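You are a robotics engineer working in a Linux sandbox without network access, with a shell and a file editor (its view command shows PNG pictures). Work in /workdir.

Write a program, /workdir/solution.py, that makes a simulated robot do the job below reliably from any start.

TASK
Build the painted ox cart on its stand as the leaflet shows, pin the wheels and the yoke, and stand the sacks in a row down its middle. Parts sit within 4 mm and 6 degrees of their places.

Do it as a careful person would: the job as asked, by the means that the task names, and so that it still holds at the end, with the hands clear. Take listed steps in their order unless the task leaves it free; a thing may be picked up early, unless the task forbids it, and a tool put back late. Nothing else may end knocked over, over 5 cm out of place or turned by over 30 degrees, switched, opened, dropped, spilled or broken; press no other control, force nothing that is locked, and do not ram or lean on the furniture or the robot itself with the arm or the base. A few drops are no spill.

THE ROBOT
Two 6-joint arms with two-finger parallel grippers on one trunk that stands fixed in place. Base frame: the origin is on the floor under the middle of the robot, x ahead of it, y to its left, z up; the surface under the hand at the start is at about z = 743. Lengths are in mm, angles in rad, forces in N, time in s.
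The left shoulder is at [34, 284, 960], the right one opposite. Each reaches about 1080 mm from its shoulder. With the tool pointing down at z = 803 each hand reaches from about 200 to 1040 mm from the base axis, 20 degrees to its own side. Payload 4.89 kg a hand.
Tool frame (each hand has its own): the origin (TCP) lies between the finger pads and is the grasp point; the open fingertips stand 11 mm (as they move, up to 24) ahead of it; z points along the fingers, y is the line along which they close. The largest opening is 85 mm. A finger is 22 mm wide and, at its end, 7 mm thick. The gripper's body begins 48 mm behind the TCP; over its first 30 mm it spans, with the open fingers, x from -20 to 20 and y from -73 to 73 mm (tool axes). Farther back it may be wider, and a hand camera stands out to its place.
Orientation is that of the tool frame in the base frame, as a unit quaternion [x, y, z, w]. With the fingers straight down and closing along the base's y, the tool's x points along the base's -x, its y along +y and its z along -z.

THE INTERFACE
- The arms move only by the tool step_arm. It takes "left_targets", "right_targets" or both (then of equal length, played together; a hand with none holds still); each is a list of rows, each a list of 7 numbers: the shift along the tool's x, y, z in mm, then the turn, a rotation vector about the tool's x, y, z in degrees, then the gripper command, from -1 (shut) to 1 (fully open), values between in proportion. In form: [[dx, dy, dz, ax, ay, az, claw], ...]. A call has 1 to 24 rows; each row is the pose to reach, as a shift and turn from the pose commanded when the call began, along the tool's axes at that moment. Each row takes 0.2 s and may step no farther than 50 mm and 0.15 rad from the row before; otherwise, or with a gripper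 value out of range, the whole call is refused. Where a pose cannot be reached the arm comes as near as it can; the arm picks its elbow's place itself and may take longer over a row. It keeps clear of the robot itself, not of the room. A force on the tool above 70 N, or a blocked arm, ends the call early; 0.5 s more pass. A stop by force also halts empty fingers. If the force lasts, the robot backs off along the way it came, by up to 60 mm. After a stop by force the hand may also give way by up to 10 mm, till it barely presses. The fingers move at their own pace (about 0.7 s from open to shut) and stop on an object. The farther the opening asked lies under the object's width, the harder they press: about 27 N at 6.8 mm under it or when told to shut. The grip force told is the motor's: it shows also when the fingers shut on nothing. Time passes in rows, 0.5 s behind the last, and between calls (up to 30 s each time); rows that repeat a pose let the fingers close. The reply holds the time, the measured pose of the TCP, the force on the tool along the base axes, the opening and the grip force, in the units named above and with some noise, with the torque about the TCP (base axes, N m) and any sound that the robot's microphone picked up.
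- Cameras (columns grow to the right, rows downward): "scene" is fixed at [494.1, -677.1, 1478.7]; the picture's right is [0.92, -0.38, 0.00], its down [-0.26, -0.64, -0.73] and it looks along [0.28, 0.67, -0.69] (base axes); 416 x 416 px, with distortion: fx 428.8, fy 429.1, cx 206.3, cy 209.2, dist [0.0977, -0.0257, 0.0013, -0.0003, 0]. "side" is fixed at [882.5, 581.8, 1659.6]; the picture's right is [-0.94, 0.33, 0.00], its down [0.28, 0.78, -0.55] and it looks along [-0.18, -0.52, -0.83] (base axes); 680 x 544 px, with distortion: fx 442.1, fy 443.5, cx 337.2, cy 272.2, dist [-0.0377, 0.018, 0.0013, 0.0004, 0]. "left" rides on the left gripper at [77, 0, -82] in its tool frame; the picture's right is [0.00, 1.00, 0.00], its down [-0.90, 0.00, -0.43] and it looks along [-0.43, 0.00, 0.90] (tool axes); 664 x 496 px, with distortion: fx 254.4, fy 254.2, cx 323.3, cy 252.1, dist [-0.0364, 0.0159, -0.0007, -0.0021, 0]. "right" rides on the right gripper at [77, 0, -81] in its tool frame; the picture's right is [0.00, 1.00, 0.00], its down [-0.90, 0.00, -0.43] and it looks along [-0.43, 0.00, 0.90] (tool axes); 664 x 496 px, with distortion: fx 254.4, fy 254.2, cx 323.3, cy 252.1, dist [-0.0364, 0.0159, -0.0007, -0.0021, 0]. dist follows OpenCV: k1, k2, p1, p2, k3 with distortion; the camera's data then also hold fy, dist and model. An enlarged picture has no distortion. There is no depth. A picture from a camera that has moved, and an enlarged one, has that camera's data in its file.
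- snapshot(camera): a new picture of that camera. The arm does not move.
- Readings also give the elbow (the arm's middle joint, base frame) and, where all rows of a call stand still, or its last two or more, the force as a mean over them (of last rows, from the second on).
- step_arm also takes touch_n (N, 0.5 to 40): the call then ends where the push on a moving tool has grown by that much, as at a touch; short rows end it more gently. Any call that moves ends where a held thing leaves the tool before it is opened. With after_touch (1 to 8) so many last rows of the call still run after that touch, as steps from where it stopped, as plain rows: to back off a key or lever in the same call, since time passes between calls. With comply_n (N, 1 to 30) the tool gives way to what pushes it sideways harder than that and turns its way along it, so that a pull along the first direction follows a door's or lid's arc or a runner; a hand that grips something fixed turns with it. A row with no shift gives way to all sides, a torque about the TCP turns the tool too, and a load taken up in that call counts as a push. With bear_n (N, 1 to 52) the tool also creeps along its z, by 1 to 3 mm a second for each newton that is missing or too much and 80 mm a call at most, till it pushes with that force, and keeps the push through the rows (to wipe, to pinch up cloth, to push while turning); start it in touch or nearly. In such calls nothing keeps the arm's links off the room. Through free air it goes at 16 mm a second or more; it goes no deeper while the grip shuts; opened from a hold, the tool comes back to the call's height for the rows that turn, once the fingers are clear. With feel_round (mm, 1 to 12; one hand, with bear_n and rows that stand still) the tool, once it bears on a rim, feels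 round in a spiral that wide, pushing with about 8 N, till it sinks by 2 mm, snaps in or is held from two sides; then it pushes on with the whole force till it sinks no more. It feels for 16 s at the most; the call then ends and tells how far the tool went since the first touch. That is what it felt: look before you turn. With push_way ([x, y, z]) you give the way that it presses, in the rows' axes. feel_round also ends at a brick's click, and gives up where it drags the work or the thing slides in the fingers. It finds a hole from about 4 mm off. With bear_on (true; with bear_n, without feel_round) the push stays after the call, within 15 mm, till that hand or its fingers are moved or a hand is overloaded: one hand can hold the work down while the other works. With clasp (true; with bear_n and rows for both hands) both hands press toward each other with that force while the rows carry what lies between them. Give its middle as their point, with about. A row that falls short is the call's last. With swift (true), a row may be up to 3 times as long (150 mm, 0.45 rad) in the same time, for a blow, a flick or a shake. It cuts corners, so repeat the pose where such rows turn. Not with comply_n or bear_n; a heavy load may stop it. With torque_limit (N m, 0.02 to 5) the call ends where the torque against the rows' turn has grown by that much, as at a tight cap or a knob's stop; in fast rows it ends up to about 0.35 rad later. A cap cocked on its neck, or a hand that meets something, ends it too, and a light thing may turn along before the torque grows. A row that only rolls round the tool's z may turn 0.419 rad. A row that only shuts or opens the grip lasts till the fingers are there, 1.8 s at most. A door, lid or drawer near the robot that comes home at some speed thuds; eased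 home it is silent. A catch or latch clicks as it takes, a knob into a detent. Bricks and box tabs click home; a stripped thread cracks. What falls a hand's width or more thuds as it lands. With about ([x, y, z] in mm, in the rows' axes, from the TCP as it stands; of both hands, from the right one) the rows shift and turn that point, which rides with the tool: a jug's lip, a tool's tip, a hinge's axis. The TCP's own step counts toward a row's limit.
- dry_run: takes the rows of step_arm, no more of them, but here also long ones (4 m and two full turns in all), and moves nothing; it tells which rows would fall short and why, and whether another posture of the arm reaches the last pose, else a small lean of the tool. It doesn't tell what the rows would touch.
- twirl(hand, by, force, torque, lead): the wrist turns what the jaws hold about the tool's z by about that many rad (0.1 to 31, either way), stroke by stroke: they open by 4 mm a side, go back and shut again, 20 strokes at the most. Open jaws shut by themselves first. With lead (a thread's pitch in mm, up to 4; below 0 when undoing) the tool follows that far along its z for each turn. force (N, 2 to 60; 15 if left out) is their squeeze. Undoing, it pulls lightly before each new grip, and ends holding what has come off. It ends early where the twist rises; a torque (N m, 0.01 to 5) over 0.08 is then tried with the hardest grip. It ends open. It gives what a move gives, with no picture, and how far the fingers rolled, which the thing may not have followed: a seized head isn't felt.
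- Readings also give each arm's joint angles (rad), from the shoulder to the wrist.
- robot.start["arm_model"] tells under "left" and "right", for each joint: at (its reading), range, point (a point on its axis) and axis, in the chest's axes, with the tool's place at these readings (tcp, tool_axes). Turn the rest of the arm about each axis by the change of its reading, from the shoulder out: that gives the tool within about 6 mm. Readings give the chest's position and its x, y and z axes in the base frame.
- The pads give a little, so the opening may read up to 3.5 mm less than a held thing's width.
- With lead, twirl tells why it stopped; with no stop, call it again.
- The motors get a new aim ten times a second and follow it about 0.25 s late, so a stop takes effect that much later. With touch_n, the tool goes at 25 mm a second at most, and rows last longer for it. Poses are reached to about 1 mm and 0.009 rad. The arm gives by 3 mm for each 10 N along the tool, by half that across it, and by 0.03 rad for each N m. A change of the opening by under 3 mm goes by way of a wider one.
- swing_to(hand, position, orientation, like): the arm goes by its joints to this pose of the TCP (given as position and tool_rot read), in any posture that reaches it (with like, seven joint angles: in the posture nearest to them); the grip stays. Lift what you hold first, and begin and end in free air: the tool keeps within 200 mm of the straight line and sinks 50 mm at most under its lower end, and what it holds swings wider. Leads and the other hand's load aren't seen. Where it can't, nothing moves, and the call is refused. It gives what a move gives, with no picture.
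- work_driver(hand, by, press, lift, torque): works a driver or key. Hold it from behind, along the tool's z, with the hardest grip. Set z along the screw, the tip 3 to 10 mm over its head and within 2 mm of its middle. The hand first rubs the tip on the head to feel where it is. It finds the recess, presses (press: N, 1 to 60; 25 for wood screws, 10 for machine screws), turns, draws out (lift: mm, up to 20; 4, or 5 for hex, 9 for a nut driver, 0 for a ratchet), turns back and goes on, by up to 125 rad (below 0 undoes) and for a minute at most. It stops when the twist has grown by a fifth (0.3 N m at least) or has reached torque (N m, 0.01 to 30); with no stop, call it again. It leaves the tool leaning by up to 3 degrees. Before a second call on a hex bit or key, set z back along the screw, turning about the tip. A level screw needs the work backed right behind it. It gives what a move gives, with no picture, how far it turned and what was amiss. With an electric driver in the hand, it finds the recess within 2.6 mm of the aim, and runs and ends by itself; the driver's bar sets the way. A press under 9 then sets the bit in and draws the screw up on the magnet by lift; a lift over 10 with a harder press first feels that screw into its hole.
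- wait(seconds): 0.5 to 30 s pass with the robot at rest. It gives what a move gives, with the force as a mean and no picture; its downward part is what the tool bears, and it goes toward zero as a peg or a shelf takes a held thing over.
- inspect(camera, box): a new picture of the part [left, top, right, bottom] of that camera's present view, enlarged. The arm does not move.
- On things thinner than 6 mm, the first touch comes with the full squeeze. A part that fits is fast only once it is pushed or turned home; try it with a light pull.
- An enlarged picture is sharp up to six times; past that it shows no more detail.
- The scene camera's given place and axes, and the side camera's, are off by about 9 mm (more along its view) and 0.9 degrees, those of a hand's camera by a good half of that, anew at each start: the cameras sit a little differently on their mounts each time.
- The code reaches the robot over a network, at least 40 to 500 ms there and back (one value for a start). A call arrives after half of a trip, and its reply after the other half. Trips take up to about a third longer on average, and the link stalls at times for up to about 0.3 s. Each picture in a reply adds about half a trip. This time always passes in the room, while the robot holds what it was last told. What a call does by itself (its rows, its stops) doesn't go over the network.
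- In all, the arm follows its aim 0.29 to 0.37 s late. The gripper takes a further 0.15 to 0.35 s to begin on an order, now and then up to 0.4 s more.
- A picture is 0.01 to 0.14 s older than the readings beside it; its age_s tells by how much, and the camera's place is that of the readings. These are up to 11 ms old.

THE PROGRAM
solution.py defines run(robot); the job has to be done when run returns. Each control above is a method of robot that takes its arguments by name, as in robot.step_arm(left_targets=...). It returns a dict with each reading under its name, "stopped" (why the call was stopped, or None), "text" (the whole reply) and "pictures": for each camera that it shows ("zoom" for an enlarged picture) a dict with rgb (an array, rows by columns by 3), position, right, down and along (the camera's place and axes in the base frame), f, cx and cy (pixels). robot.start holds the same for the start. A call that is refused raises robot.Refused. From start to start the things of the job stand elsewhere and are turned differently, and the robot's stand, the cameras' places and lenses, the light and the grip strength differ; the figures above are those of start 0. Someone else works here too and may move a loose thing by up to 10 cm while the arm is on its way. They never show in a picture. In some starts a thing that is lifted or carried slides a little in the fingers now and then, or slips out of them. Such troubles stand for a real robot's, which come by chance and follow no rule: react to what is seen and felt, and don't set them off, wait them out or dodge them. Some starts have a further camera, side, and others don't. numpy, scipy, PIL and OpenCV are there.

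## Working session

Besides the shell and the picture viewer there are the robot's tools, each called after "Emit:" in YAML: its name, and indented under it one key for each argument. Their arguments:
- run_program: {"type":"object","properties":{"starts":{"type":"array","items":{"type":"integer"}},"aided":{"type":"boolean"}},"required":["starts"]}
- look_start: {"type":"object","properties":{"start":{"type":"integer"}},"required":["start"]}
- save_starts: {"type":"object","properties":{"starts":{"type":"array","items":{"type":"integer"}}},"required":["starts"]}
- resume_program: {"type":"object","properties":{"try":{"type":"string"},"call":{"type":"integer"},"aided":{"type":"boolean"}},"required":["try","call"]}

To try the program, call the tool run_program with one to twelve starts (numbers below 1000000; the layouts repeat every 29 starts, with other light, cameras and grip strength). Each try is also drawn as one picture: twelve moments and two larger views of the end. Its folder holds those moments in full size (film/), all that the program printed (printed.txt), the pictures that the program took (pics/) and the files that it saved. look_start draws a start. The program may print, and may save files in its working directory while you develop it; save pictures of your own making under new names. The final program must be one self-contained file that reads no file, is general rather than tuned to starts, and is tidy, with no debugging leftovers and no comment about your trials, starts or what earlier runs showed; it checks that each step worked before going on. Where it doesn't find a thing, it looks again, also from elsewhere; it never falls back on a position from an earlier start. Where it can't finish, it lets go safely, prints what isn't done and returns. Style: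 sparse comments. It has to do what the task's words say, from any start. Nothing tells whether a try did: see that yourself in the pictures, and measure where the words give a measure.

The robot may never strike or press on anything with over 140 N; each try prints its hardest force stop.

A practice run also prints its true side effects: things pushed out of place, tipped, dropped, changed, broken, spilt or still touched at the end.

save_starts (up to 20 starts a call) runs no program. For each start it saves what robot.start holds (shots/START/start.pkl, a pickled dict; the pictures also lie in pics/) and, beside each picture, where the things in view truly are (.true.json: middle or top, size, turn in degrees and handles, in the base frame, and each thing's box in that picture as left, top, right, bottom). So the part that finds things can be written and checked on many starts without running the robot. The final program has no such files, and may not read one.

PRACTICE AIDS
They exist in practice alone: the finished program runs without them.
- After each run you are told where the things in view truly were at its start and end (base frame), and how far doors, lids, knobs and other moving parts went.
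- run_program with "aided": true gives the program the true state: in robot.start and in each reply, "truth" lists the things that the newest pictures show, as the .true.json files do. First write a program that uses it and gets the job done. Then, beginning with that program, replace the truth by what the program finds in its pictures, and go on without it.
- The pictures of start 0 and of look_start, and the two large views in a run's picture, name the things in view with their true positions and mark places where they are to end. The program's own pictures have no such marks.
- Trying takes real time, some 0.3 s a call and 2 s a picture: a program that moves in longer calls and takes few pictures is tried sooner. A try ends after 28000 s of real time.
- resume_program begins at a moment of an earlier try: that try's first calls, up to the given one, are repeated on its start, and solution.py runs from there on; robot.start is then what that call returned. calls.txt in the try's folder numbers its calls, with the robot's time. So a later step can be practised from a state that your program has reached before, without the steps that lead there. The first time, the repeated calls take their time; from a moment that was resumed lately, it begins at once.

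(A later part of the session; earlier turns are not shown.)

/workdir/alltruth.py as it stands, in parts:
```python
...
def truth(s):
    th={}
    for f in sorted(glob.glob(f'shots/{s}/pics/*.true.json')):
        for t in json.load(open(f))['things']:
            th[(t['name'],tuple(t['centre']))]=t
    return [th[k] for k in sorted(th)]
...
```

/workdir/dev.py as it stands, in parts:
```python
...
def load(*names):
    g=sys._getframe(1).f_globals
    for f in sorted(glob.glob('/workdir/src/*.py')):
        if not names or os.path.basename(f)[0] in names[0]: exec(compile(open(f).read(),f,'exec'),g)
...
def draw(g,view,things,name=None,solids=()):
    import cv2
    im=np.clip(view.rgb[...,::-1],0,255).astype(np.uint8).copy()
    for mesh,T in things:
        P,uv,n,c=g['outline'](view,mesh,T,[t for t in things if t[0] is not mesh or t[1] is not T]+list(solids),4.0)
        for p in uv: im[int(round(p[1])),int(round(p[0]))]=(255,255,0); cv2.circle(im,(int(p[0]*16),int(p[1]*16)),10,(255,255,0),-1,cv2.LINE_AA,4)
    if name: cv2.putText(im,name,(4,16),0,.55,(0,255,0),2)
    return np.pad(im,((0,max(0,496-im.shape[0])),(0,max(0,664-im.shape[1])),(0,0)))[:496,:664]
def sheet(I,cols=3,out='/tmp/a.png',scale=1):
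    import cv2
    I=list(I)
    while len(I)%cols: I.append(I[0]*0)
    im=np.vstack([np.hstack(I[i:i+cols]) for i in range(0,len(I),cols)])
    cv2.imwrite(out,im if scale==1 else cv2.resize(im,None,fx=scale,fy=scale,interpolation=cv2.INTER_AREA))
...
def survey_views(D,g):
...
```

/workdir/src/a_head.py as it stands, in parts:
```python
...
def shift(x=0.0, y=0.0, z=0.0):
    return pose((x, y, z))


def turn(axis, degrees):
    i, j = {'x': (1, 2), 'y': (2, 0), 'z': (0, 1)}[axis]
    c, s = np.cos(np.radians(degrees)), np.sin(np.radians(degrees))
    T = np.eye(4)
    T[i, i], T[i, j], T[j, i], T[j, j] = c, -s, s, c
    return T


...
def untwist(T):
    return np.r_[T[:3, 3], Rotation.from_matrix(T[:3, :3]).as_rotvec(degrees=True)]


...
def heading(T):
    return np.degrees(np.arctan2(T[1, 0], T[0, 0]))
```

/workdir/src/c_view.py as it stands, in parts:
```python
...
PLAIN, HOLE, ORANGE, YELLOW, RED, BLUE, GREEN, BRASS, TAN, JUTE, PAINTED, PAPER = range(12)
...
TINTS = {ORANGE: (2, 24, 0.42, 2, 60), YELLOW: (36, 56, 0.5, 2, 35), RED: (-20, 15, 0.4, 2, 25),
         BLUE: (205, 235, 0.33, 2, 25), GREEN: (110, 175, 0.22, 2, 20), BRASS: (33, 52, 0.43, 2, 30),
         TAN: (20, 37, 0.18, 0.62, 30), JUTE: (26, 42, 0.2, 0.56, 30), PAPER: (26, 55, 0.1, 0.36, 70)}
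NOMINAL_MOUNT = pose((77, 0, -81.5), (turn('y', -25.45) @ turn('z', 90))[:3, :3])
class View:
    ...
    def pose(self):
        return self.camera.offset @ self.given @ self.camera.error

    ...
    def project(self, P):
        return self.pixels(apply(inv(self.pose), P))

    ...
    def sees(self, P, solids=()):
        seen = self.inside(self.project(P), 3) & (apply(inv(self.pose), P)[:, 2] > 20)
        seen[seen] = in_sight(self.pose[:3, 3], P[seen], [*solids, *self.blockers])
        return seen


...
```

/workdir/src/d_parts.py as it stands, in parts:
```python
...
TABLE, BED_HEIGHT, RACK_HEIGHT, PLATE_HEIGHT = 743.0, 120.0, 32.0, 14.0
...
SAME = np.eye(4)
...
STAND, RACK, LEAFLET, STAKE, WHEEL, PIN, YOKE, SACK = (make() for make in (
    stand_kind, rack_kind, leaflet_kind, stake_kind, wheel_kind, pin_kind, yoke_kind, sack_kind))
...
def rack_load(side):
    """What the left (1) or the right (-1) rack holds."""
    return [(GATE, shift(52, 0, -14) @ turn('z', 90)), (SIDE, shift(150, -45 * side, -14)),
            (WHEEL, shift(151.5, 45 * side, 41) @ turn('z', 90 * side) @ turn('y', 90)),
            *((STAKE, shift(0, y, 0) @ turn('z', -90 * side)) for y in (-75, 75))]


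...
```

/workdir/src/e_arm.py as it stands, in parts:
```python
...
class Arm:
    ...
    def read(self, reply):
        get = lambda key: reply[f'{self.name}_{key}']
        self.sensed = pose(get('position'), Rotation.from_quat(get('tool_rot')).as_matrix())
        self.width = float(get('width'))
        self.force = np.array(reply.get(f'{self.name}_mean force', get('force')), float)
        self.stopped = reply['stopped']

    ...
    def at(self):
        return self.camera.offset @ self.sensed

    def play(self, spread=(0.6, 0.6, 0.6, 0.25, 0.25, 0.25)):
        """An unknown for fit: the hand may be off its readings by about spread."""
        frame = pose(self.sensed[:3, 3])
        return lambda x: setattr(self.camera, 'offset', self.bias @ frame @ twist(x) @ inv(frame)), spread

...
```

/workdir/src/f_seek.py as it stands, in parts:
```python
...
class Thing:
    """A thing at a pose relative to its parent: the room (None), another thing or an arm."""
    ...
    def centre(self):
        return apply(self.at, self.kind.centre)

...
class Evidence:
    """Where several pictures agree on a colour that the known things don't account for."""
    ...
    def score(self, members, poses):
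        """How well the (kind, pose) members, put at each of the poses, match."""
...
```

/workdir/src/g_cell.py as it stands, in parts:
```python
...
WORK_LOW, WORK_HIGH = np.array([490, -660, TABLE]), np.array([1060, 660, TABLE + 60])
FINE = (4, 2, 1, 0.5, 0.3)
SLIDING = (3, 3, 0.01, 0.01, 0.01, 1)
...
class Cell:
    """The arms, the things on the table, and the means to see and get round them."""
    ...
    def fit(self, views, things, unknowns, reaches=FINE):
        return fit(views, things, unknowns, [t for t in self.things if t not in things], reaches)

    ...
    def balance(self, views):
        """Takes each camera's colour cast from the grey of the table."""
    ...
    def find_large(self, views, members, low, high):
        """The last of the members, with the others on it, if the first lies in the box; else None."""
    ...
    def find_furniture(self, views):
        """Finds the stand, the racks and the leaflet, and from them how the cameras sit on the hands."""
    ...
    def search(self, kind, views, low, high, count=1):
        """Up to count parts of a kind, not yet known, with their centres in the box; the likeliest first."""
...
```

```bash
cd /workdir && cat src/f_seek.py src/g_cell.py
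```

```text
# ---------------------------------------------------------------- finding things

class Thing:
    """A thing at a pose relative to its parent: the room (None), another thing or an arm."""

    def __init__(self, kind, local=SAME, parent=None):
        self.kind, self.local, self.parent = kind, local, parent

    @property
    def at(self):
        return self.local if self.parent is None else self.parent.at @ self.local

    @property
    def centre(self):
        return apply(self.at, self.kind.centre)

    def hand_to(self, parent):
        self.local, self.parent = (self.at if parent is None else inv(parent.at) @ self.at), parent

    def blocks(self):
        at = self.at
        return [(at @ T, half, round_) for T, half, round_ in self.kind.blocks]

    def play(self, spread, pivot=None):
        """An unknown for fit: the thing may shift and turn along its parent's axes by about spread."""
        start = self.local
        frame = pose(apply(start, self.kind.centre if pivot is None else pivot))
        return lambda x: setattr(self, 'local', frame @ twist(x) @ inv(frame) @ start), spread


def slack(owner, name, spread):
    """An unknown for fit: the pose owner.name may be off by about spread."""
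    start = getattr(owner, name)
    return lambda x: setattr(owner, name, start @ twist(x)), spread


def fit(views, things, unknowns, others, reaches, spacing=7.0):
    """Sets the unknowns so that the things' edges meet those in the pictures.

    reaches are the search widths in mm, round by round. Gives for each thing the share of its
    edges that the pictures bear out.
    """
    spread = np.concatenate([np.asarray(s, float) for _, s in unknowns])
    x = np.zeros(len(spread))

    def across(k=None, nudge=0.0):
        for i in range(len(unknowns)) if k is None else [k // 6]:
            unknowns[i][0]((x + nudge * (np.arange(len(x)) == k))[6 * i:6 * i + 6])
        cameras = {view: inv(view.pose) for view in views}
        poses = {thing: thing.at for thing in things}
        return np.concatenate([(view.pixels(apply(cameras[view] @ poses[thing], P)) * n).sum(1)
                               for view, thing, P, n in found])

    for reach_mm in reaches:
        found, goal, clear, width, owner = [], [], [], [], []
        solids = {thing: (thing.kind.mesh, thing.at) for thing in [*things, *others]}
        for view, (k, thing) in itertools.product(views, enumerate(things)):
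            rest = [solid for other, solid in solids.items() if other is not thing]
            P, uv, normal, colours = outline(view, *solids[thing], rest, spacing)
            if len(P):
                scale = view.f / np.median(apply(inv(view.pose) @ thing.at, P)[:, 2])
                reach = float(np.clip(reach_mm * scale, 1.3, 60))
                offset, response = find_edges(view, uv, normal, colours, reach)
                found.append((view, thing, P, normal))
                goal.append((uv * normal).sum(1) + offset)
                clear.append(response)
                width.append(np.full(len(P), reach))
                owner.append(np.full(len(P), k))
        if not found:
            return [0.0] * len(things)
        goal, clear, width, owner = map(np.concatenate, (goal, clear, width, owner))
        now = across()
        J = np.zeros((len(now), len(x)))
        for k in range(len(x)):
            J[:, k] = (across(k, 0.01) - now) / 0.01
            unknowns[k // 6][0](x[k - k % 6:k - k % 6 + 6])
        for narrow in (1e3, 1.0, 0.7, 0.5, 0.4, 0.4):
            miss = goal - now - (0 if narrow > 1 else J @ dx)
            weight = clear / (1 + (miss / (min(narrow, 1.5) * width)) ** 2) ** 2 / np.maximum(width, 2.0) ** 2
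            dx = np.linalg.solve(J.T @ (weight[:, None] * J) + np.diag(spread ** -2),
                                 J.T @ (weight * (goal - now)) - x / spread ** 2)
        x += dx
        across()
    met = (np.abs(goal - now - J @ dx) < 0.7 * width) * np.minimum(clear / 0.25, 1)
    return [met[owner == k].sum() / ((owner == k).sum() + 3) for k in range(len(things))]


def render(view, solids):
    """Depth and index of the nearest solid, at every second pixel."""
    shape = tuple((view.size[::-1] + 1) // 2)
    nearness, index = np.zeros(shape, np.float32), np.full(shape, -1)
    for k, (mesh, T) in enumerate(solids):
        T = inv(view.pose) @ T
        tris, normals = apply(T, mesh.tris), mesh.normals @ T[:3, :3].T
        height = (tris[:, 0] * normals).sum(1)
        corners = view.pixels(tris) / 2
        low = np.maximum(np.floor(corners.min(1)), 0).astype(int)
        high = np.minimum(np.ceil(corners.max(1)) + 1, shape[::-1]).astype(int)
        for i in np.flatnonzero((height < -0.1) & (tris[..., 2].min(1) > 5) & (high > low).all(1)):
            (u0, v0), (u1, v1) = low[i], high[i]
            mask = np.zeros((v1 - v0, u1 - u0), np.uint8)
            cv2.fillConvexPoly(mask, ((corners[i] - low[i]) * 8).astype(np.int32), 1, shift=3)
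            a, b, c = normals[i] / height[i]
            plane = (a * (2 * np.arange(u0, u1) - view.centre[0]) / view.f + c
                     + b * (2 * np.arange(v0, v1)[:, None] - view.centre[1]) / view.f)
            plane = np.clip(plane, 1 / tris[i, :, 2].max(), 1 / tris[i, :, 2].min())
            closer = (mask > 0) & (plane > nearness[v0:v1, u0:u1])
            nearness[v0:v1, u0:u1][closer] = plane[closer]
            index[v0:v1, u0:u1][closer] = k
    return 1 / np.maximum(nearness, 1e-5), index


MOTLEY = (PAINTED, PAPER, RED, BLUE)
ALIKE = {YELLOW: (BRASS,), BRASS: (YELLOW, JUTE), JUTE: (TAN, YELLOW, BRASS), RED: (ORANGE,),
         PAINTED: (ORANGE, YELLOW, GREEN, BRASS), PAPER: (TAN, JUTE)}


class Evidence:
    """Where several pictures agree on a colour that the known things don't account for."""

    def __init__(self, views, known):
        self.views, self.known, self.ranges = views, known, {}
        self.renders = [render(v, [(t.kind.mesh, t.at) for t in known] + v.blockers) for v in views]

    def open_range(self, colour):
        """For each picture, how far each pixel tells about this colour."""
        if colour not in self.ranges:
            alike = [k for k, t in enumerate(self.known) if t.kind.colour in ALIKE.get(colour, ()) + (colour, *MOTLEY)]
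            self.ranges[colour] = [depth * ~ndimage.binary_dilation(np.isin(index, alike)) for depth, index in self.renders]
        return self.ranges[colour]

    def level(self, colour, P):
        total, count = np.zeros(P.shape[:-1], np.float32), np.zeros(P.shape[:-1], np.float32)
        for view, far in zip(self.views, self.open_range(colour)):
            local = apply(inv(view.pose), P)
            uv = view.pixels(local)
            u, v = np.moveaxis(np.clip(uv + 0.5, 0, view.size - 1).astype(int), -1, 0)
            told = view.inside(uv) & (local[..., 2] > 20) & (far[v // 2, u // 2] > local[..., 2] - 4)
            total += told * np.log(0.15 + 0.85 * view.tint(colour)[v, u])
            count += told
        mean = (np.exp(total / np.maximum(count, 1)) - 0.15) / 0.85
        return mean * np.minimum(count / min(len(self.views), 2.5), 1)

    def seeds(self, kind, low, high, count):
        """The likeliest places of the kind's centre within a box."""
        gap = max(kind.size / 3, 4.0)
        P = np.stack(np.meshgrid(*(np.arange(a, b + gap, gap) for a, b in zip(low, high)), indexing='ij'), -1)
        level = ndimage.gaussian_filter(self.level(kind.colour, P), 0.6 * kind.size / gap, mode='constant')
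        peaks = (level == ndimage.maximum_filter(level, int(4 * kind.size / gap) | 1)) & (level > 0.01)
        return P[peaks][np.argsort(-level[peaks])[:count]]

    def score(self, members, poses):
        """How well the (kind, pose) members, put at each of the poses, match."""
        total = 0
        for kind, T in members:
            P = apply(T, np.r_[kind.body, kind.around]) @ poses[:, :3, :3].swapaxes(1, 2) + poses[:, None, :3, 3]
            level = self.level(kind.colour, P)
            total += level[:, :len(kind.body)].mean(1) - 0.5 * level[:, len(kind.body):].mean(1)
        return total / len(members)

    def climb(self, members, T, spread, pivot):
        """The best pose near T, shifted and turned along the room's axes by up to about spread."""
        chance = np.random.default_rng(0)
        for scale in (1.0, 0.7, 0.5, 0.35, 0.2):
            x = chance.normal(size=(60, 6)) * spread * scale
            x[0] = 0
            poses = np.tile(SAME, (len(x), 1, 1))
            poses[:, :3, :3] = Rotation.from_rotvec(x[:, 3:], degrees=True).as_matrix() @ T[:3, :3]
            poses[:, :3, 3] = apply(T, pivot) + x[:, :3] - poses[:, :3, :3] @ pivot
            scores = self.score(members, poses)
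            T = poses[scores.argmax()]
        return scores.max(), T

    def resting(self, members, rest, seed, level, count=2):
        """Poses (score, pose) of members that rest on a level with the first one's centre near seed."""
        kind, T = members[0]
        pivot = apply(T, kind.centre)
        upright = len(members) == 1 and kind.round and abs(rest[2, 2]) > 0.999
        poses = np.array([yaw @ rest for yaw in turns(1 if upright else 24)])
        poses[:, :2, 3] = seed[:2] - (poses[:, :3, :3] @ pivot)[:, :2]
        poses[:, 2, 3] += level
        scores = self.score(members, poses)
        peaks = np.flatnonzero((scores >= np.roll(scores, 1)) & (scores >= np.roll(scores, -1)))
        spread = np.array([0.4 * kind.size + 2, 0.4 * kind.size + 2, 0, 0, 0, 10])
        return [self.climb(members, poses[i], spread, pivot) for i in peaks[np.argsort(-scores[peaks])[:count]]]

    def tumbled(self, kind, seed, count=3):
        """Poses (score, pose) of a part that is turned any way with its centre near seed."""
        poses = np.tile(SAME, (400, 1, 1))
        poses[:, :3, :3] = Rotation.random(len(poses), random_state=0).as_matrix()
        poses[:, :3, 3] = seed - poses[:, :3, :3] @ kind.centre
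        order = list(np.argsort(-self.score([(kind, SAME)], poses)))
        best = []
        while len(best) < count:
            best.append(poses[order[0]])
            order = [i for i in order if kind.apart(poses[i], best[-1])[1] > 50]
        spread = np.r_[np.full(3, 0.3 * kind.size + 2), np.full(3, 14)]
        return [self.climb([(kind, SAME)], T, spread, kind.centre) for T in best]


# ---------------------------------------------------------------- looking round

TABLE_BLOCK = block(480, 1300, -1500, 1500, TABLE - 60, TABLE)
WORK_LOW, WORK_HIGH = np.array([490, -660, TABLE]), np.array([1060, 660, TABLE + 60])
FINE = (4, 2, 1, 0.5, 0.3)
SLIDING = (3, 3, 0.01, 0.01, 0.01, 1)


def tool_down(p, yaw=0.0, pitch=0.0):
    return pose(p) @ turn('z', yaw) @ turn('y', 180 - pitch)


def looking(eye, target, roll):
    """The tool's pose when its camera has the target in view, clear of the fingers."""
    z = unit(target - eye)
    down = unit(UP - z * z[2])
    return pose(eye, np.c_[np.cross(down, z), down, z]) @ turn('z', roll) @ turn('x', -12) @ inv(NOMINAL_MOUNT)


def strain(q):
    """A cost for postures near full stretch or near a joint's end."""
    return 4 * max(0.75 - q[2], 0) + 3 * np.maximum(0.3 - np.minimum(q - JOINT_LOW, JOINT_HIGH - q), 0).sum()


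class Cell:
    """The arms, the things on the table, and the means to see and get round them."""

    def __init__(self, robot):
        self.robot = robot
        self.arms = [Arm(robot, name) for name in HANDS]
        self.things, self.stand = [], None
        self.unseen = [block(480, 1300, -900, 900, TABLE, TABLE + 160), block(960, 1300, -500, 500, TABLE, TABLE + 320)]

    def other(self, arm):
        return self.arms[arm is self.arms[0]]

    def room(self, arm=None, without=()):
        """What is in the way; with an arm given, the other arm too."""
        fixed = [t for t in self.things if t not in without and t.parent not in self.arms]
        other = arm and self.other(arm)
        return Room([TABLE_BLOCK, *self.unseen, *(b for t in fixed for b in t.blocks())], other and other.balls(other.q))

    def go(self, arm, goal):
        stops = arm.route(self.room(arm), goal)
        if stops is None and self.park(self.other(arm)):
            stops = arm.route(self.room(arm), goal)
        if stops is None:
            raise Mishap(f'no clear way for the {arm.name} arm')
        arm.follow(stops)
        if apart(arm.at, goal)[0] > 10:
            raise Mishap(f'the {arm.name} arm fell short')

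    def park(self, arm):
        home = tool_down((520, 500 * arm.side, 1060), 0, 10)
        stops = apart(arm.at, home)[0] > 20 and arm.route(self.room(arm), home)
        if stops:
            arm.follow(stops)
        return bool(stops)

    def look(self, arm, P=None, margin=12.0):
        """A picture from the arm's camera, enlarged to the points P."""
        if P is None:
            picture = self.robot.snapshot(camera=arm.name)['pictures'][arm.name]
        else:
            lens = self.robot.start['pictures'][arm.name]
            size = np.array(lens['rgb'].shape[1::-1])
            local = apply(inv(arm.at @ NOMINAL_MOUNT @ arm.camera.error), P)
            depth = np.maximum(local[:, 2:], 30)
            uv = lens['f'] * local[:, :2] / depth + (lens['cx'], lens['cy'])
            pad = lens['f'] * margin / depth
            low, high = np.clip((uv - pad).min(0), 0, size), np.clip((uv + pad).max(0), 0, size)
            extent = size * np.clip(((high - low) / size).max(), 1 / 6, 1)
            corner = np.clip((low + high - extent) / 2, 0, size - extent)
            box = [int(k) for k in (*corner, *(corner + extent))]
            picture = self.robot.inspect(camera=arm.name, box=box)['pictures']['zoom']
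        view = View(picture, arm.camera)
        view.blockers = [solid for each in self.arms for solid in each.solids()]
        return view

    def viewpoints(self, arm, P, without=(), across=(), beside=None, ranges=(230, 310)):
        """Tool poses (cost, pose) that show the points P well and from another side than the eyes across."""
        centre, q_now, other = P.mean(0), arm.q, self.other(arm)
        options = []
        for azimuth, height, far in itertools.product(range(0, 360, 20), (20, 35, 50, 65, 80), ranges):
            ray = (turn('z', azimuth) @ turn('y', -height))[:3, 0]
            cost = far / 150 + sum(4 * (ray @ unit(eye - centre)) ** 2 for eye in across) + (not across) * (80 - height) / 30
            for roll in (0, 90, 180, 270):
                T = looking(centre + far * ray, centre, roll)
                q = arm.joints(T)
                if q is not None:
                    options.append((cost + strain(q) + 0.15 * np.abs(q - q_now).sum(), tuple(centre + far * ray), T))
        room = self.room()
        solids = [(t.kind.mesh, t.at) for t in self.things if t not in without]
        if beside is not None:
            room.balls = np.concatenate([other.balls(other.joints(T, 1.0)) for T in beside])
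            solids += other.solids()
        hidden = functools.lru_cache(None)(lambda eye: 1 - in_sight(np.array(eye), P, solids).mean())
        best = []
        for cost, eye, T in sorted(options, key=lambda option: option[0]):
            if len(best) >= 4 and cost > best[3][0]:
                break
            if arm.clearance(room, T) > 22:
                best = sorted(best + [(cost + 9 * hidden(eye), T)], key=lambda option: option[0])
        return best[:4]

    def view_from(self, arms, P, **wishes):
        """Takes one of the arms to where it sees the points P; gives that arm, or None."""
        options = [(cost, arm, T) for arm in arms for cost, T in self.viewpoints(arm, P, **wishes)]
        for _, arm, T in sorted(options, key=lambda option: option[0]):
            stops = arm.route(self.room(arm), T)
            if stops is None and not self.other(arm).held and self.park(self.other(arm)):
                stops = arm.route(self.room(arm), T)
            if stops:
                arm.follow(stops)
                return arm
        return None

    def views_of(self, P, count=2, margin=12.0, without=(), ranges=(230, 310)):
        """Pictures of the points P from different sides."""
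        views = []
        for _ in range(count):
            free = [arm for arm in self.arms if not arm.held]
            arm = self.view_from(free, P, without=without, across=[v.pose[:3, 3] for v in views], ranges=ranges)
            if arm:
                if not in_sight((arm.at @ NOMINAL_MOUNT)[:3, 3], P, self.other(arm).solids()).all():
                    self.park(self.other(arm))
                views.append(self.look(arm, P, margin))
        return views

    def sweep(self, again=0):
        """Pictures of the whole table; each further sweep takes them from other places."""
        views = []
        dx, dy = ((0, 0), (-60, -70), (40, 80))[again % 3]
        for arm in self.arms:
            self.park(self.other(arm))
            for x, y, yaw, pitch in ((640, 130, 0, 10), (790, 130, -150, -5), (800, 330, -90, 0), (620, 450, 0, 10)):
                T = tool_down((x + dx, (y + dy) * arm.side, 1050), yaw * arm.side, pitch)
                stops = arm.route(self.room(arm), T)
                if stops:
                    arm.follow(stops)
                    views.append(self.look(arm))
        return views

    def fit(self, views, things, unknowns, reaches=FINE):
        return fit(views, things, unknowns, [t for t in self.things if t not in things], reaches)

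    def riders(self, thing):
        return [t for t in self.things if t.parent is thing]

    def balance(self, views):
        """Takes each camera's colour cast from the grey of the table."""
        grid = fill([block(560, 950, -500, 500, TABLE, TABLE)], 12)
        for arm in self.arms:
            rgb = np.concatenate([sample(v.rgb, v.project(grid)[None])[0][v.sees(grid)] for v in views if v.camera is arm.camera])
            rgb = rgb[rgb.mean(1) > 40]
            rgb /= rgb.mean(1, keepdims=True)
            white = np.ones(3)
            for within in (0.25, 0.12, 0.06, 0.04):
                white = np.median(rgb[np.abs(rgb - white).max(1) < within], 0)
            arm.camera.white = white.astype(np.float32)

    def find_large(self, views, members, low, high):
        """The last of the members, with the others on it, if the first lies in the box; else None."""
        evidence = Evidence(views, self.things)
        kind = members[-1][0]
        options = [option for seed in evidence.seeds(members[0][0], low, high, 3)
                   for option in evidence.resting(members, kind.rests[0], seed, TABLE)]
        best = []
        for score, T in sorted(options, key=lambda option: -option[0])[:2]:
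            thing = Thing(kind, T)
            group = [thing] + [Thing(k, local, thing) for k, local in members[:-1]]
            support = self.fit(views, group, [thing.play((15, 15, 0.01, 0.01, 0.01, 5))], (24, 16, 10, 6, 4))
            best.append((score + np.mean(support), group))
        quality, group = max(best, key=lambda option: option[0], default=(0, None))
        return group if quality > 0.6 else None

    def find_furniture(self, views):
        """Finds the stand, the racks and the leaflet, and from them how the cameras sit on the hands."""
        self.things = []
        level = lambda y0, y1, z0, z1: ((WORK_LOW[0], y0, TABLE + z0), (WORK_HIGH[0] + 120, y1, TABLE + z1))
        for members, box in (([(STAND, SAME)], level(-400, 400, 90, 130)),
                             (rack_load(1) + [(RACK, SAME)], level(0, 660, 35, 75)),
                             (rack_load(-1) + [(RACK, SAME)], level(-660, 0, 35, 75)),
                             ([(LEAFLET, SAME)], level(-500, 500, 110, 170))):
            group = self.find_large(views, members, *box)
            if group is None:
                return False
            self.things += group
        self.stand = self.things[0]
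        for arm in self.arms:
            arm.camera.error = arm.camera.offset = arm.bias = SAME
        unknowns = [t.play((6, 6, 0.2, 0.02, 0.02, 2) if t.parent is None else (0.6, 0.6, 0.2, 0.3, 0.3, 0.5)) for t in self.things]
        unknowns += [slack(arm.camera, 'error', (4, 4, 8, 0.6, 0.6, 0.6)) for arm in self.arms]
        unknowns.append(slack(self.arms[1].camera, 'offset', (1, 1, 1, 0.02, 0.02, 0.02)))
        support = self.fit(views, self.things, unknowns, (10, 6, 4, 2, 1.5))
        self.arms[1].bias = self.arms[1].camera.offset
        return min(s for s, t in zip(support, self.things) if t.kind in (STAND, RACK)) > 0.6

    def levels(self, p):
        """Heights of the flat tops at or beside a point."""
        tops = {TABLE}
        for thing in self.things:
            for T, half, _ in thing.blocks() if thing.kind in (STAND, RACK) else ():
                if half[:2].min() > 30 and np.all(np.abs(apply(inv(T), p)[:2]) < half[:2] + 8):
                    tops.add(T[2, 3] + half[2])
        return tops

    def search(self, kind, views, low, high, count=1):
        """Up to count parts of a kind, not yet known, with their centres in the box; the likeliest first."""
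        evidence = Evidence(views, self.things)
        found = []
        for seed in evidence.seeds(kind, low, high, count + 3):
            options = [(score + 0.08, T, True) for level in self.levels(seed) for rest in [*kind.rests, SAME]
                       if abs(level + apply(rest, kind.centre)[2] - seed[2]) < 8 + 1.5 * kind.size
                       for score, T in evidence.resting([(kind, SAME)], rest, seed, level)]
            options += [(score, T, False) for score, T in evidence.tumbled(kind, seed)]
            options.sort(key=lambda option: -option[0])
            near = sorted(views, key=lambda v: -v.f * v.sees(seed[None])[0] / np.linalg.norm(v.pose[:3, 3] - seed))[:4]
            tried = []
            for score, T, resting in options[:6]:
                if score > max(0.15, 0.7 * options[0][0]):
                    part = Thing(kind, T)
                    spread = (4, 4, 0.6, 0.8, 0.8, 8) if resting else (4, 4, 4, 8, 8, 8)
                    support, = self.fit(near, [part], [part.play(spread)], (6, 4, 2, 1, 0.7))
                    sunk = max(0, TABLE - 1.5 - apply(part.at, kind.mesh.tris)[..., 2].min())
                    match = evidence.score([(kind, SAME)], part.at[None])[0]
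                    tried.append((support + 0.5 * match + 0.06 * resting - 0.05 * sunk, match, part))
            quality, match, part = max(tried, key=lambda option: option[0], default=(0, 0, None))
            if quality > 0.55 and match > 0.12:
                part.local = kind.squared(part.local)
                found.append((quality, part))
        parts = []
        for _, part in sorted(found, key=lambda option: -option[0]):
            if all(depth_in(p.blocks(), apply(part.at, kind.body)).min() > -1 for p in parts):
                parts.append(part)
        return parts[:count]

    def survey(self):
        views = []
        for again in range(3):
            views += self.sweep(again)
            self.balance(views)
            if self.stand is None or self.unseen:
                if not self.find_furniture(views):
                    continue
                self.unseen = []
            for kind, count in ((YOKE, 1), (SACK, 3), (PIN, 3)):
                missing = count - sum(t.kind is kind for t in self.things)
                if missing:
                    self.things += self.search(kind, views, WORK_LOW, WORK_HIGH, missing)
            if sum(t.kind in (YOKE, SACK, PIN) for t in self.things) == 7:
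                return
```

```bash
cd /workdir && cat dev.py devlog.py alltruth.py py build.sh 2>/dev/null; cat /tmp/v6.py /tmp/v7.py /tmp/t_run.py; ls runs runs/010*
```

```text
import pickle,glob,json,sys,os,time
import numpy as np
np.set_printoptions(precision=2,suppress=True,linewidth=200)
def load(*names):
    g=sys._getframe(1).f_globals
    for f in sorted(glob.glob('/workdir/src/*.py')):
        if not names or os.path.basename(f)[0] in names[0]: exec(compile(open(f).read(),f,'exec'),g)
class Cam:
    def __init__(s): s.error=np.eye(4); s.offset=np.eye(4); s.white=np.float32([1.04,1.02,.94])
def loadviews(D,g,cams=None):
    from PIL import Image
    cams=cams or {h:Cam() for h in('left','right')};V={}
    for d in pickle.load(open(D+'/log.pkl','rb')):
        d['rgb']=np.array(Image.open(D+'/'+d['name']+'.png')); V[d['name']]=g['View'](d,cams[d['cam']]); V[d['name']].read=d['read']
    return V,cams
def draw(g,view,things,name=None,solids=()):
    import cv2
    im=np.clip(view.rgb[...,::-1],0,255).astype(np.uint8).copy()
    for mesh,T in things:
        P,uv,n,c=g['outline'](view,mesh,T,[t for t in things if t[0] is not mesh or t[1] is not T]+list(solids),4.0)
        for p in uv: im[int(round(p[1])),int(round(p[0]))]=(255,255,0); cv2.circle(im,(int(p[0]*16),int(p[1]*16)),10,(255,255,0),-1,cv2.LINE_AA,4)
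    if name: cv2.putText(im,name,(4,16),0,.55,(0,255,0),2)
    return np.pad(im,((0,max(0,496-im.shape[0])),(0,max(0,664-im.shape[1])),(0,0)))[:496,:664]
def sheet(I,cols=3,out='/tmp/a.png',scale=1):
    import cv2
    I=list(I)
    while len(I)%cols: I.append(I[0]*0)
    im=np.vstack([np.hstack(I[i:i+cols]) for i in range(0,len(I),cols)])
    cv2.imwrite(out,im if scale==1 else cv2.resize(im,None,fx=scale,fy=scale,interpolation=cv2.INTER_AREA))
def shapefit(g,views,build,p0,free,reaches,cams=(),intr=False,say=True):
    """build(p)->list of (mesh,T); free: names"""
    p=dict(p0); from scipy.optimize import least_squares
    for reach in reaches:
        th=build(p);obs=[]
        for v in views:
            for k,(m,T) in enumerate(th):
                P,uv,n,c=g['outline'](v,m,T,th[:k]+th[k+1:],5.0)
                if not len(P): continue
                a,b=m.edges[:,0],m.edges[:,1];d=b-a
                t=np.clip(((P[:,None]-a)*d).sum(2)/np.maximum((d*d).sum(1),1e-9),0,1)
                i=np.linalg.norm(a+t[...,None]*d-P[:,None],axis=2).argmin(1);t=t[np.arange(len(P)),i]
                sc=v.f/np.median(np.linalg.norm(g['apply'](T,P)-v.pose[:3,3],axis=1));r=float(np.clip(reach*sc,1.3,60))
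                o,w=g['find_edges'](v,uv,n,c,r);obs.append((v,k,i,t[:,None],n,(uv*n).sum(1)+o,np.sqrt(w),r))
        E0=[c.error.copy() for c in cams];n0=len(free)
        def res(x,raw=False):
            q=dict(p);q.update({f:p[f]+x[j] for j,f in enumerate(free)});th=build(q)
            for j,c in enumerate(cams): c.error=E0[j]@g['twist'](x[n0+6*j:n0+6*j+6])
            out=[]
            for v,k,i,t,n,goal,w,r in obs:
                m,T=th[k];P=m.edges[i,0]*(1-t)+m.edges[i,1]*t
                e=(v.project(g['apply'](T,P))*n).sum(1)-goal
                out.append(e[w>.4] if raw else e*w/r)
            return out if raw else np.concatenate(out+[x*.05])
        s=least_squares(res,np.zeros(n0+6*len(cams)),loss='cauchy',f_scale=.3,diff_step=None,max_nfev=12)
        e=res(s.x,True);p.update({f:p[f]+s.x[j] for j,f in enumerate(free)})
    if say:
        print('median |res| px',np.median(np.abs(np.concatenate(e))).round(2),[float(np.median(np.abs(k)).round(2)) for k in e if len(k)][:40])
        print({f:round(float(p[f]),2) for f in free},[g['untwist'](c.error) for c in cams])
    return p
def replies(D):
    import cv2
    out=[];f=open(D+'/replies.pkl','rb')
    while True:
        try: n,kw,r=pickle.load(f)
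        except EOFError: return out
        for p in r['pictures'].values(): p['rgb']=cv2.imdecode(p['rgb'],1)
        out.append((n,kw,r))
class Replay:
    class Refused(Exception): pass
    class End(BaseException): pass
    def __init__(s,D,stop=10**9): s.log=replies(D);s.start=s.log[0][2];s.n=0;s.stop=stop
    def __getattr__(s,name):
        def call(**kw):
            s.n+=1
            if s.n>=min(len(s.log),s.stop): raise Replay.End('end of log')
            if s.log[s.n][0]!=name: raise Replay.End(f'call {s.n}: {name} but log has {s.log[s.n][0]}')
            return s.log[s.n][2]
        return call
def survey_views(D,g):
    L=replies(D)
    class R: start=L[0][2]
    A={h:g['Arm'](R,h) for h in('left','right')};V=[]
    for n,kw,r in L[1:]:
        if n=='step_arm':
            for a in A.values(): a.read(r)
        else:
            v=g['View'](list(r['pictures'].values())[0],A[kw['camera']].camera);v.blockers=[s for a in A.values() for s in a.solids()];V.append(v)
    return A,V
import pickle as _pk, time as _tm
class _Log:
    def __init__(s,robot):
        s.r=robot;s.Refused=robot.Refused;s.start=robot.start;s.f=open('replies.pkl','wb');s.put('start',{},robot.start);s.n=0
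    def put(s,name,kw,r):
        r=dict(r);r['pictures']={k:{a:(cv2.imencode('.png',b)[1] if a=='rgb' else b) for a,b in p.items()} for k,p in (r.get('pictures') or {}).items()}
        _pk.dump((name,kw,r),s.f);s.f.flush()
    def __getattr__(s,name):
        def call(**kw):
            r=getattr(s.r,name)(**kw);s.n+=1;s.put(name,kw,r);return r
        return call
_run=run
def run(robot):
    np.set_printoptions(precision=2,suppress=True,linewidth=200)
    _run(_Log(robot))
import json,glob,sys,pickle
def truth(s):
    th={}
    for f in sorted(glob.glob(f'shots/{s}/pics/*.true.json')):
        for t in json.load(open(f))['things']:
            th[(t['name'],tuple(t['centre']))]=t
    return [th[k] for k in sorted(th)]
if __name__=='__main__':
  for s in map(int,sys.argv[1:]):
    st=pickle.load(open(f'shots/{s}/start.pkl','rb'))
    print('==',s,list(st['pictures']),st['left_position'],st['right_position'],st['chest position'],st['left_tool_rot'],st['right_tool_rot'])
    for t in truth(s): print('  ',t['name'],t['centre'],t['size'],t['yaw'],t['tilt'],t['foot_top_z'],{k:v for k,v in t.items() if k not in('name','centre','size','yaw','tilt','foot_top_z','box')})
#!/bin/bash
PYTHONPATH=$PYTHONPATH:/workdir OMP_NUM_THREADS=1 OPENBLAS_NUM_THREADS=1 exec python3 "$@"
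from dev import *; load('abcdefg'); import cv2; from alltruth import truth
g=globals();OUT={}
NAME={'ox yoke':YOKE,'brass pin':PIN,'little coffee sack':SACK}
for s in map(int,sys.argv[1:]):
    A,V=survey_views(f'runs/010_start{s}',g);t0=time.time()
    class R: start=pickle.load(open(f'shots/{s}/start.pkl','rb'))
    c=Cell(R);c.arms=list(A.values());c.balance(V);ok=c.find_furniture(V);t1=time.time()
    if not ok: print(s,'FAIL',len(c.things));continue
    tr=truth(s);m=f"{s} stand {apply(c.stand.at,(-55,0,-60))-[t for t in tr if t['name']=='cart stand'][0]['centre']} leaflet {c.things[-1].at[:3,3]} {heading(c.things[-1].at):.0f}"
    for kind,n in((YOKE,1),(SACK,3),(PIN,3)):
        P=c.search(kind,V,WORK_LOW,WORK_HIGH,n);c.things+=P;m+=f'\n   {kind.name} {len(P)}'
        for t in tr:
            if NAME.get(t['name']) is kind and P:
                p=min(P,key=lambda p:np.linalg.norm(p.centre-t['centre']))
                ax=(turn('z',t['yaw']-90)@turn('y',-t['tilt']))[:3,2] if kind is PIN else UP
                m+=f" {apply(p.at,kind.mesh.middle)-t['centre']} {angle(p.at[:3,2],ax):.0f}"
    print(m,round(t1-t0,1),round(time.time()-t1,1))
    OUT[s]=[(t.kind.name,t.at) for t in c.things]
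pickle.dump(OUT,open('/tmp/sv2.pkl','wb'))
from dev import *; load('abcdefg'); import cv2
g=globals()
for s,x,y,yaw in ((0,994.4,48.4,2.15),(20,1014.7,-43.6,-2.3),(21,1016,-2.8,-.8),(12,1008,-78,-1),(3,972,58,5)):
    A,V=survey_views(f'runs/010_start{s}',g)
    class R: start=pickle.load(open(f'shots/{s}/start.pkl','rb'))
    c=Cell(R);c.arms=list(A.values());c.balance(V);ok=c.find_furniture(V)
    c.things=c.things[:13]
    T=shift(x,y,743)@turn('z',yaw);E=Evidence(V,c.things)
    o=[]
    for v in V:
        P=apply(T,LEAFLET.body);ok=v.sees(P,[(t.kind.mesh,t.at) for t in c.things]);v.tint(PAPER)
        if ok.any(): o.append(np.stack([sample(v.maps[k],v.project(P[ok])[None])[0] for k in('hue','sat','value')],1))
    print(s,np.percentile(np.concatenate(o),[15,50,85],axis=0).T.ravel(),E.score([(LEAFLET,SAME)],T[None]),E.level(PAPER,apply(T,LEAFLET.body)).mean(),E.seeds(LEAFLET,(490,-500,853),(1180,500,913),3).ravel(),apply(T,LEAFLET.centre))
    th=Thing(LEAFLET,T);print(c.fit(V,[th],[th.play((15, 15, 0.01, 0.01, 0.01, 5))], (24, 16, 10, 6, 4)),th.at[:3,3])
def down(p,yaw=0,pitch=0): return pose(p)@turn('z',yaw)@turn('y',180-pitch)
def run(robot):
    A={h:Arm(robot,h) for h in HANDS}
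    blocks=[block(500,1200,-900,900,600,890),block(1000,1300,-400,400,700,1050)]
    def go(h,T):
        a=A[h];o=A['right' if h=='left' else 'left']
        st=a.route(Room(blocks,o.balls(o.q)),T)
        if st is None: print('no route',h,T[:3,3]);return
        r=a.follow(st)
        if r: print(r)
    home=lambda h:down((560,480*A[h].side,1060),0,10)
    for h in HANDS: go(h,home(h))
    for h in HANDS:
        s=A[h].side
        for p,yaw,pit in [((640,130,1060),0,10),((790,130,1040),-150,-5),((800,330,1040),-90,0),((620,450,1040),0,10)]:
            go(h,down((p[0],p[1]*s,p[2]),yaw*s,pit));robot.snapshot(camera=h)
runs:
003_start0
004_start0
005_start0
006_start0
007_start1
008_start0
009_start0
010_start0
010_start1
010_start11
010_start12
010_start2
010_start20
010_start21
010_start3
010_start5
010_start7

runs/010_start0:
calls.txt
film
film.png
pics
printed.txt
replies.pkl
solution.py

runs/010_start1:
calls.txt
film
film.png
pics
printed.txt
replies.pkl
solution.py

runs/010_start11:
calls.txt
film
film.png
pics
printed.txt
replies.pkl
solution.py

runs/010_start12:
calls.txt
film
film.png
pics
printed.txt
replies.pkl
solution.py

runs/010_start2:
calls.txt
film
film.png
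pics
printed.txt
replies.pkl
solution.py

runs/010_start20:
calls.txt
film
film.png
pics
printed.txt
replies.pkl
solution.py

runs/010_start21:
calls.txt
film
film.png
pics
printed.txt
replies.pkl
solution.py

runs/010_start3:
calls.txt
film
film.png
pics
printed.txt
replies.pkl
solution.py

runs/010_start5:
calls.txt
film
film.png
pics
printed.txt
replies.pkl
solution.py

runs/010_start7:
calls.txt
film
film.png
pics
printed.txt
replies.pkl
solution.py
```

View /workdir/start0/pics/000_side.png

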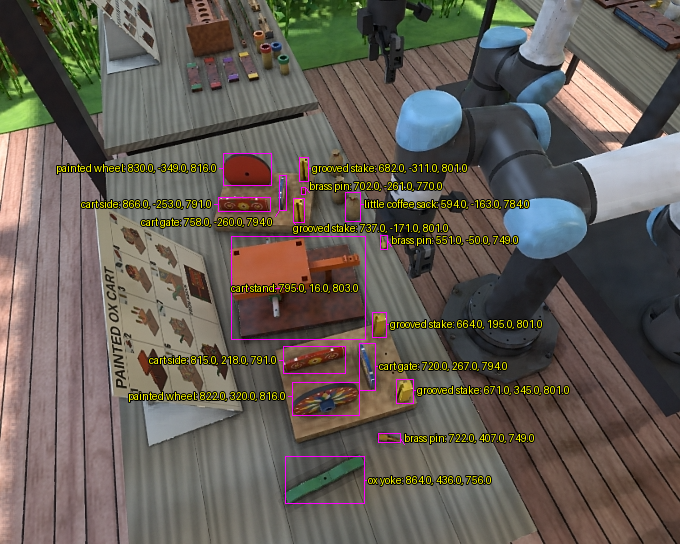

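```bash
cd /workdir && cat > /tmp/v8.py <<'E'
from dev import *; load('abcdefg'); import cv2
g=globals()
for s in (0,1,2,3,5,7,11,12,20,21):
    A,V=survey_views(f'runs/010_start{s}',g)
    class R: start=pickle.load(open(f'shots/{s}/start.pkl','rb'))
    c=Cell(R);c.arms=list(A.values());c.balance(V);ok=c.find_furniture(V)
    c.things=c.things[:13]
    for tint in [(26, 55, 0.1, 0.36, 70),(20,60,0.06,0.36,70)]:
        TINTS[PAPER]=tint
        for v in V: v.maps.pop(PAPER,None)
        E=Evidence(V,c.things);t0=time.time()
        poses=np.array([shift(x,y,TABLE)@turn('z',a) for x in range(880,1150,12) for y in range(-300,301,15) for a in (-10,-5,0,5,10)])
        sc=E.score([(LEAFLET,SAME)],poses);T=poses[sc.argmax()]
        th=Thing(LEAFLET,T);print(s,ok,T[:2,3],round(heading(T)),sc.max().round(2),c.fit(V,[th],[th.play((15, 15, 0.01, 0.01, 0.01, 5))], (24, 16, 10, 6, 4)),th.at[:2,3],round(heading(th.at),1),round(time.time()-t0,1))
    TINTS[PAPER]=(26, 55, 0.1, 0.36, 70)
E
./py /tmp/v8.py
```

```text
0 False [1000.   45.] 0 0.26 [np.float64(0.6338817455150463)] [997.38  45.23] 2.3 0.3
0 False [1000.   45.] 0 0.51 [np.float64(0.6421105420147931)] [997.42  45.31] 2.3 0.3
1 False [1012.    0.] 5 0.36 [np.float64(0.5497619929572044)] [1017.16    5.68] 2.1 0.3
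1 False [1012.    0.] 5 0.5 [np.float64(0.563329148351121)] [1017.22    5.61] 2.0 0.3
2 True [1012. -105.] 0 0.46 [np.float64(0.817857165669286)] [1010.69 -108.05] 1.5 0.2
2 True [1012. -105.] 0 0.68 [np.float64(0.8399198665175327)] [1010.71 -107.98] 1.5 0.2
3 False [964.  60.] 5 0.23 [np.float64(0.7431765534156977)] [964.49  57.85] 4.9 0.3
3 False [964.  60.] 5 0.48 [np.float64(0.7555413534474927)] [964.37  57.89] 4.9 0.3
5 False [1084.   15.] 0 0.16 [np.float64(0.2913581593058392)] [1090.39   13.48] -0.1 0.3
5 False [964. -30.] 5 0.34 [np.float64(0.5296110122922867)] [963.52 -39.25] 2.5 0.3
7 False [1012.   75.] 0 0.41 [np.float64(0.5947132661273786)] [1018.1    76.55] 0.9 0.3
7 False [1012.   75.] 0 0.59 [np.float64(0.6691150866056743)] [1012.01   78.32] 1.3 0.3
11 False [1000.  120.] 0 0.25 [np.float64(0.6954058428716393)] [999.1  114.49] 5.2 0.3
11 False [1000.  120.] 5 0.52 [np.float64(0.7053882449698847)] [999.13 114.37] 5.2 0.3
12 False [1012.  -75.] -5 0.25 [np.float64(0.6113458942325072)] [1009.4  -80.3] -1.3 0.3
12 False [1012.  -75.] -5 0.44 [np.float64(0.6256024279753776)] [1009.44  -80.29] -1.3 0.3
20 False [1012.  -45.] 0 0.29 [np.float64(0.7604595863655822)] [1014.23  -43.58] -2.4 0.3
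20 False [1012.  -45.] 0 0.45 [np.float64(0.7739859126966472)] [1014.12  -43.61] -2.4 0.3
21 False [1012.    0.] 0 0.32 [np.float64(0.6110229123617716)] [1018.15   -5.76] -1.0 0.3
21 False [1012.    0.] 0 0.48 [np.float64(0.6015104747953869)] [1017.44   -6.11] -0.7 0.3
```

```bash
cd /workdir && python3 - <<'E'
import re
p='src/c_view.py';s=open(p).read()
s=s.replace("PAPER: (26, 55, 0.1, 0.36, 70)","PAPER: (20, 60, 0.06, 0.36, 70)")
open(p,'w').write(s)
p='src/g_cell.py';s=open(p).read()
old=s[s.index("    def find_furniture(self, views):"):s.index("        self.stand = self.things[0]")]
new='''    def find_leaflet(self, views):
        poses = np.array([shift(x, y, TABLE) @ turn('z', yaw) for x in range(860, 1160, 12)
                          for y in range(-360, 361, 15) for yaw in range(-15, 16, 5)])
        leaflet = Thing(LEAFLET, poses[Evidence(views, self.things).score([(LEAFLET, SAME)], poses).argmax()])
        support, = self.fit(views, [leaflet], [leaflet.play(SHOVED)], COARSE)
        return [leaflet] if support > 0.42 else None

    def find_furniture(self, views):
        """Finds the stand, the racks and the leaflet, and from them how the cameras sit on the hands."""
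        self.things = []
        level = lambda y0, y1, z0, z1: ((WORK_LOW[0], y0, TABLE + z0), (WORK_HIGH[0], y1, TABLE + z1))
        for find in (lambda: self.find_large(views, [(STAND, SAME)], *level(-400, 400, 90, 130)),
                     lambda: self.find_large(views, rack_load(1) + [(RACK, SAME)], *level(0, 660, 35, 75)),
                     lambda: self.find_large(views, rack_load(-1) + [(RACK, SAME)], *level(-660, 0, 35, 75)),
                     lambda: self.find_leaflet(views)):
            group = find()
            if group is None:
                return False
            self.things += group
'''
s=s.replace(old,new)
s=s.replace("[thing.play((15, 15, 0.01, 0.01, 0.01, 5))], (24, 16, 10, 6, 4))","[thing.play(SHOVED)], COARSE)")
s=s.replace("FINE = (4, 2, 1, 0.5, 0.3)\nSLIDING = (3, 3, 0.01, 0.01, 0.01, 1)","COARSE, FINE = (24, 16, 10, 6, 4), (4, 2, 1, 0.5, 0.3)\nSHOVED, SLIDING = (15, 15, 0.01, 0.01, 0.01, 5), (2, 2, 0.01, 0.01, 0.01, 0.5)")
open(p,'w').write(s)
E
./py /tmp/v6.py 0 1 2 3 5 7 11 12 20 21
```

```text
0 stand [-0.92 -1.48  0.01] leaflet [994.15  48.18 743.  ] 2
   yoke 1 [-1.39 -0.97 -0.14] 0
   sack 3 [-0.46 -1.13 -0.03] 0
   pin 3 [-0.64 -1.31 -0.01] 180 [-1.36 -1.67  0.5 ] 0 [-1.08 -0.91  0.02] 180 5.5 5.8
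1 stand [-1.11  0.39  0.01] leaflet [1007.03    8.16  743.  ] 2
   yoke 1 [-1.79  4.39 -0.23] 0
   sack 3 [-1.85  0.63 -0.01] 0
   pin 3 [-1.61 -0.46  0.54] 0 [-1.37 -1.74  0.01] 180 [-1.84  1.79  0.  ] 179 5.2 6.7
2 stand [0.99 1.04 0.01] leaflet [1010.64 -108.1   743.01] 1
   yoke 1 [ -7.17 -21.71  -0.23] 180
   sack 3 [ 0.79  1.28 -0.  ] 0
   pin 3 [ 0.96  1.79 -0.01] 180 [-0.45  1.2   0.06] 179 [ 0.77  2.01 -0.03] 180 5.4 5.9
3 stand [-1.19  0.92  0.03] leaflet [968.19  56.42 743.  ] 5
   yoke 1 [-0.99  1.15 -0.15] 0
   sack 3 [-1.08  1.02 -0.03] 0
   pin 3 [-0.58  0.17  0.47] 0 [-0.92  0.76 -0.38] 177 [-1.48 -1.58  0.01] 180 5.3 5.6
5 stand [0.08 0.45 0.01] leaflet [952.62 -43.19 743.  ] 3
   yoke 1 [-0.39  1.46 -0.11] 0
   sack 3 [-0.49  0.44  0.79] 1
   pin 3 [-0.86  0.87  0.09] 179 [-0.76  0.72  0.49] 0 [-0.8   0.41  0.02] 179 5.1 7.0
7 stand [-0.85  1.28  0.02] leaflet [1015.32   76.35  743.01] 1
   yoke 1 [ 0.62 -2.56 -0.21] 0
   sack 3 [-0.32  0.63  0.89] 1
   pin 3 [-0.16  2.05  0.02] 179 [-0.83  1.33  0.48] 0 [-3.4   2.97  0.01] 180 5.0 5.9
11 stand [0.45 0.13 0.02] leaflet [997.82 112.22 743.01] 5
   yoke 1 [ 0.63 -1.25 -0.15] 0
   sack 3 [ 0.81 -0.06 -0.01] 0
   pin 3 [ 0.45 -0.74  0.06] 179 [ 1.03 -0.3   0.49] 0 [ 1.09 -0.71 -0.  ] 179 5.0 6.4
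12 stand [-0.52 -1.16  0.02] leaflet [1003.87  -80.71  743.01] -1
   yoke 1 [ 0.17 -1.74 -0.14] 0
   sack 3 [-0.53 -1.51 -0.01] 0
   pin 3 [ 0.03 -2.22 -0.  ] 180 [-0.93 -1.91  0.54] 0 [-0.63 -1.43 -0.  ] 179 5.0 6.2
20 stand [-0.13 -0.87  0.02] leaflet [1014.52  -43.99  743.01] -2
   yoke 1 [-1.49 -1.37 -0.17] 0
   sack 3 [-0.44 -1.81 -0.02] 0
   pin 3 [-0.39 -0.98  0.03] 179 [-0.49 -1.76  0.45] 0 [-1.76 -1.26  0.02] 178 5.3 5.9
21 FAIL 14
```

```bash
cd /workdir && cat > /tmp/v9.py <<'E'
from dev import *; load('abcdefg'); import cv2; from alltruth import truth
g=globals();I=[]
def crop(v,things,P,r=70):
    im=draw(g,v,[(t.kind.mesh,t.at) for t in things],solids=v.blockers);u=v.project(P).astype(int)
    im=np.pad(im,((200,200),(200,200),(0,0)))[u[1]+200-r:u[1]+200+r,u[0]+200-r:u[0]+200+r]
    return cv2.resize(im,(300,300),interpolation=cv2.INTER_CUBIC)
for s in (21,2):
    A,V=survey_views(f'runs/010_start{s}',g)
    class R: start=pickle.load(open(f'shots/{s}/start.pkl','rb'))
    c=Cell(R);c.arms=list(A.values());c.balance(V);ok=c.find_furniture(V)
    print(ok,[(t.kind.name,round(k,2)) for t,k in zip(c.things,c.fit(V,c.things,[c.stand.play((.01,)*6)],(1.5,)))],[untwist(a.camera.error) for a in c.arms])
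    if s==21:
        for v in (V[0],V[1],V[4],V[5]): I.append(crop(v,c.things,c.stand.centre,190))
    else:
        P=c.search(YOKE,V,WORK_LOW,WORK_HIGH,1);print([t for t in truth(s) if 'yoke' in t['name']],P[0].at)
        near=sorted([v for v in V if v.sees(P[0].centre[None])[0]],key=lambda v:np.linalg.norm(v.pose[:3,3]-P[0].centre))[:4]
        for v in near: I.append(crop(v,P,P[0].centre,80))
sheet(I,4)
E
./py /tmp/v9.py
```

```text
False [('stand', np.float64(0.14)), ('rack', np.float64(0.74)), ('gate', np.float64(0.75)), ('side', np.float64(0.73)), ('wheel', np.float64(0.8)), ('stake', np.float64(0.73)), ('stake', np.float64(0.71)), ('rack', np.float64(0.76)), ('gate', np.float64(0.78)), ('side', np.float64(0.78)), ('wheel', np.float64(0.85)), ('stake', np.float64(0.67)), ('stake', np.float64(0.76)), ('leaflet', np.float64(0.64))] [array([ 1.31, -1.03, -1.33,  0.12,  0.48,  0.09]), array([ 1.73,  2.45, -0.85,  0.09,  0.1 , -0.04])]
True [('stand', np.float64(0.85)), ('rack', np.float64(0.77)), ('gate', np.float64(0.79)), ('side', np.float64(0.74)), ('wheel', np.float64(0.92)), ('stake', np.float64(0.75)), ('stake', np.float64(0.74)), ('rack', np.float64(0.82)), ('gate', np.float64(0.82)), ('side', np.float64(0.81)), ('wheel', np.float64(0.91)), ('stake', np.float64(0.71)), ('stake', np.float64(0.78)), ('leaflet', np.float64(0.7))] [array([  3.54,  -0.04, -10.24,   0.1 ,  -0.16,  -0.1 ]), array([-2.23,  2.8 , -6.79, -0.01,  0.34,  0.42])]
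[{'name': 'ox yoke', 'centre': [606.0, 304.0, 756.0], 'size': [158.0, 18.0, 26.0], 'yaw': -108.0, 'tilt': 0, 'foot_top_z': [743.0, 769.0], 'box': [357, 217, 405, 253]}] [[  0.31   0.95   0.   598.83]
 [  0.95  -0.31  -0.   282.29]
 [ -0.     0.    -1.   768.52]
 [  0.     0.     0.     1.  ]]
```

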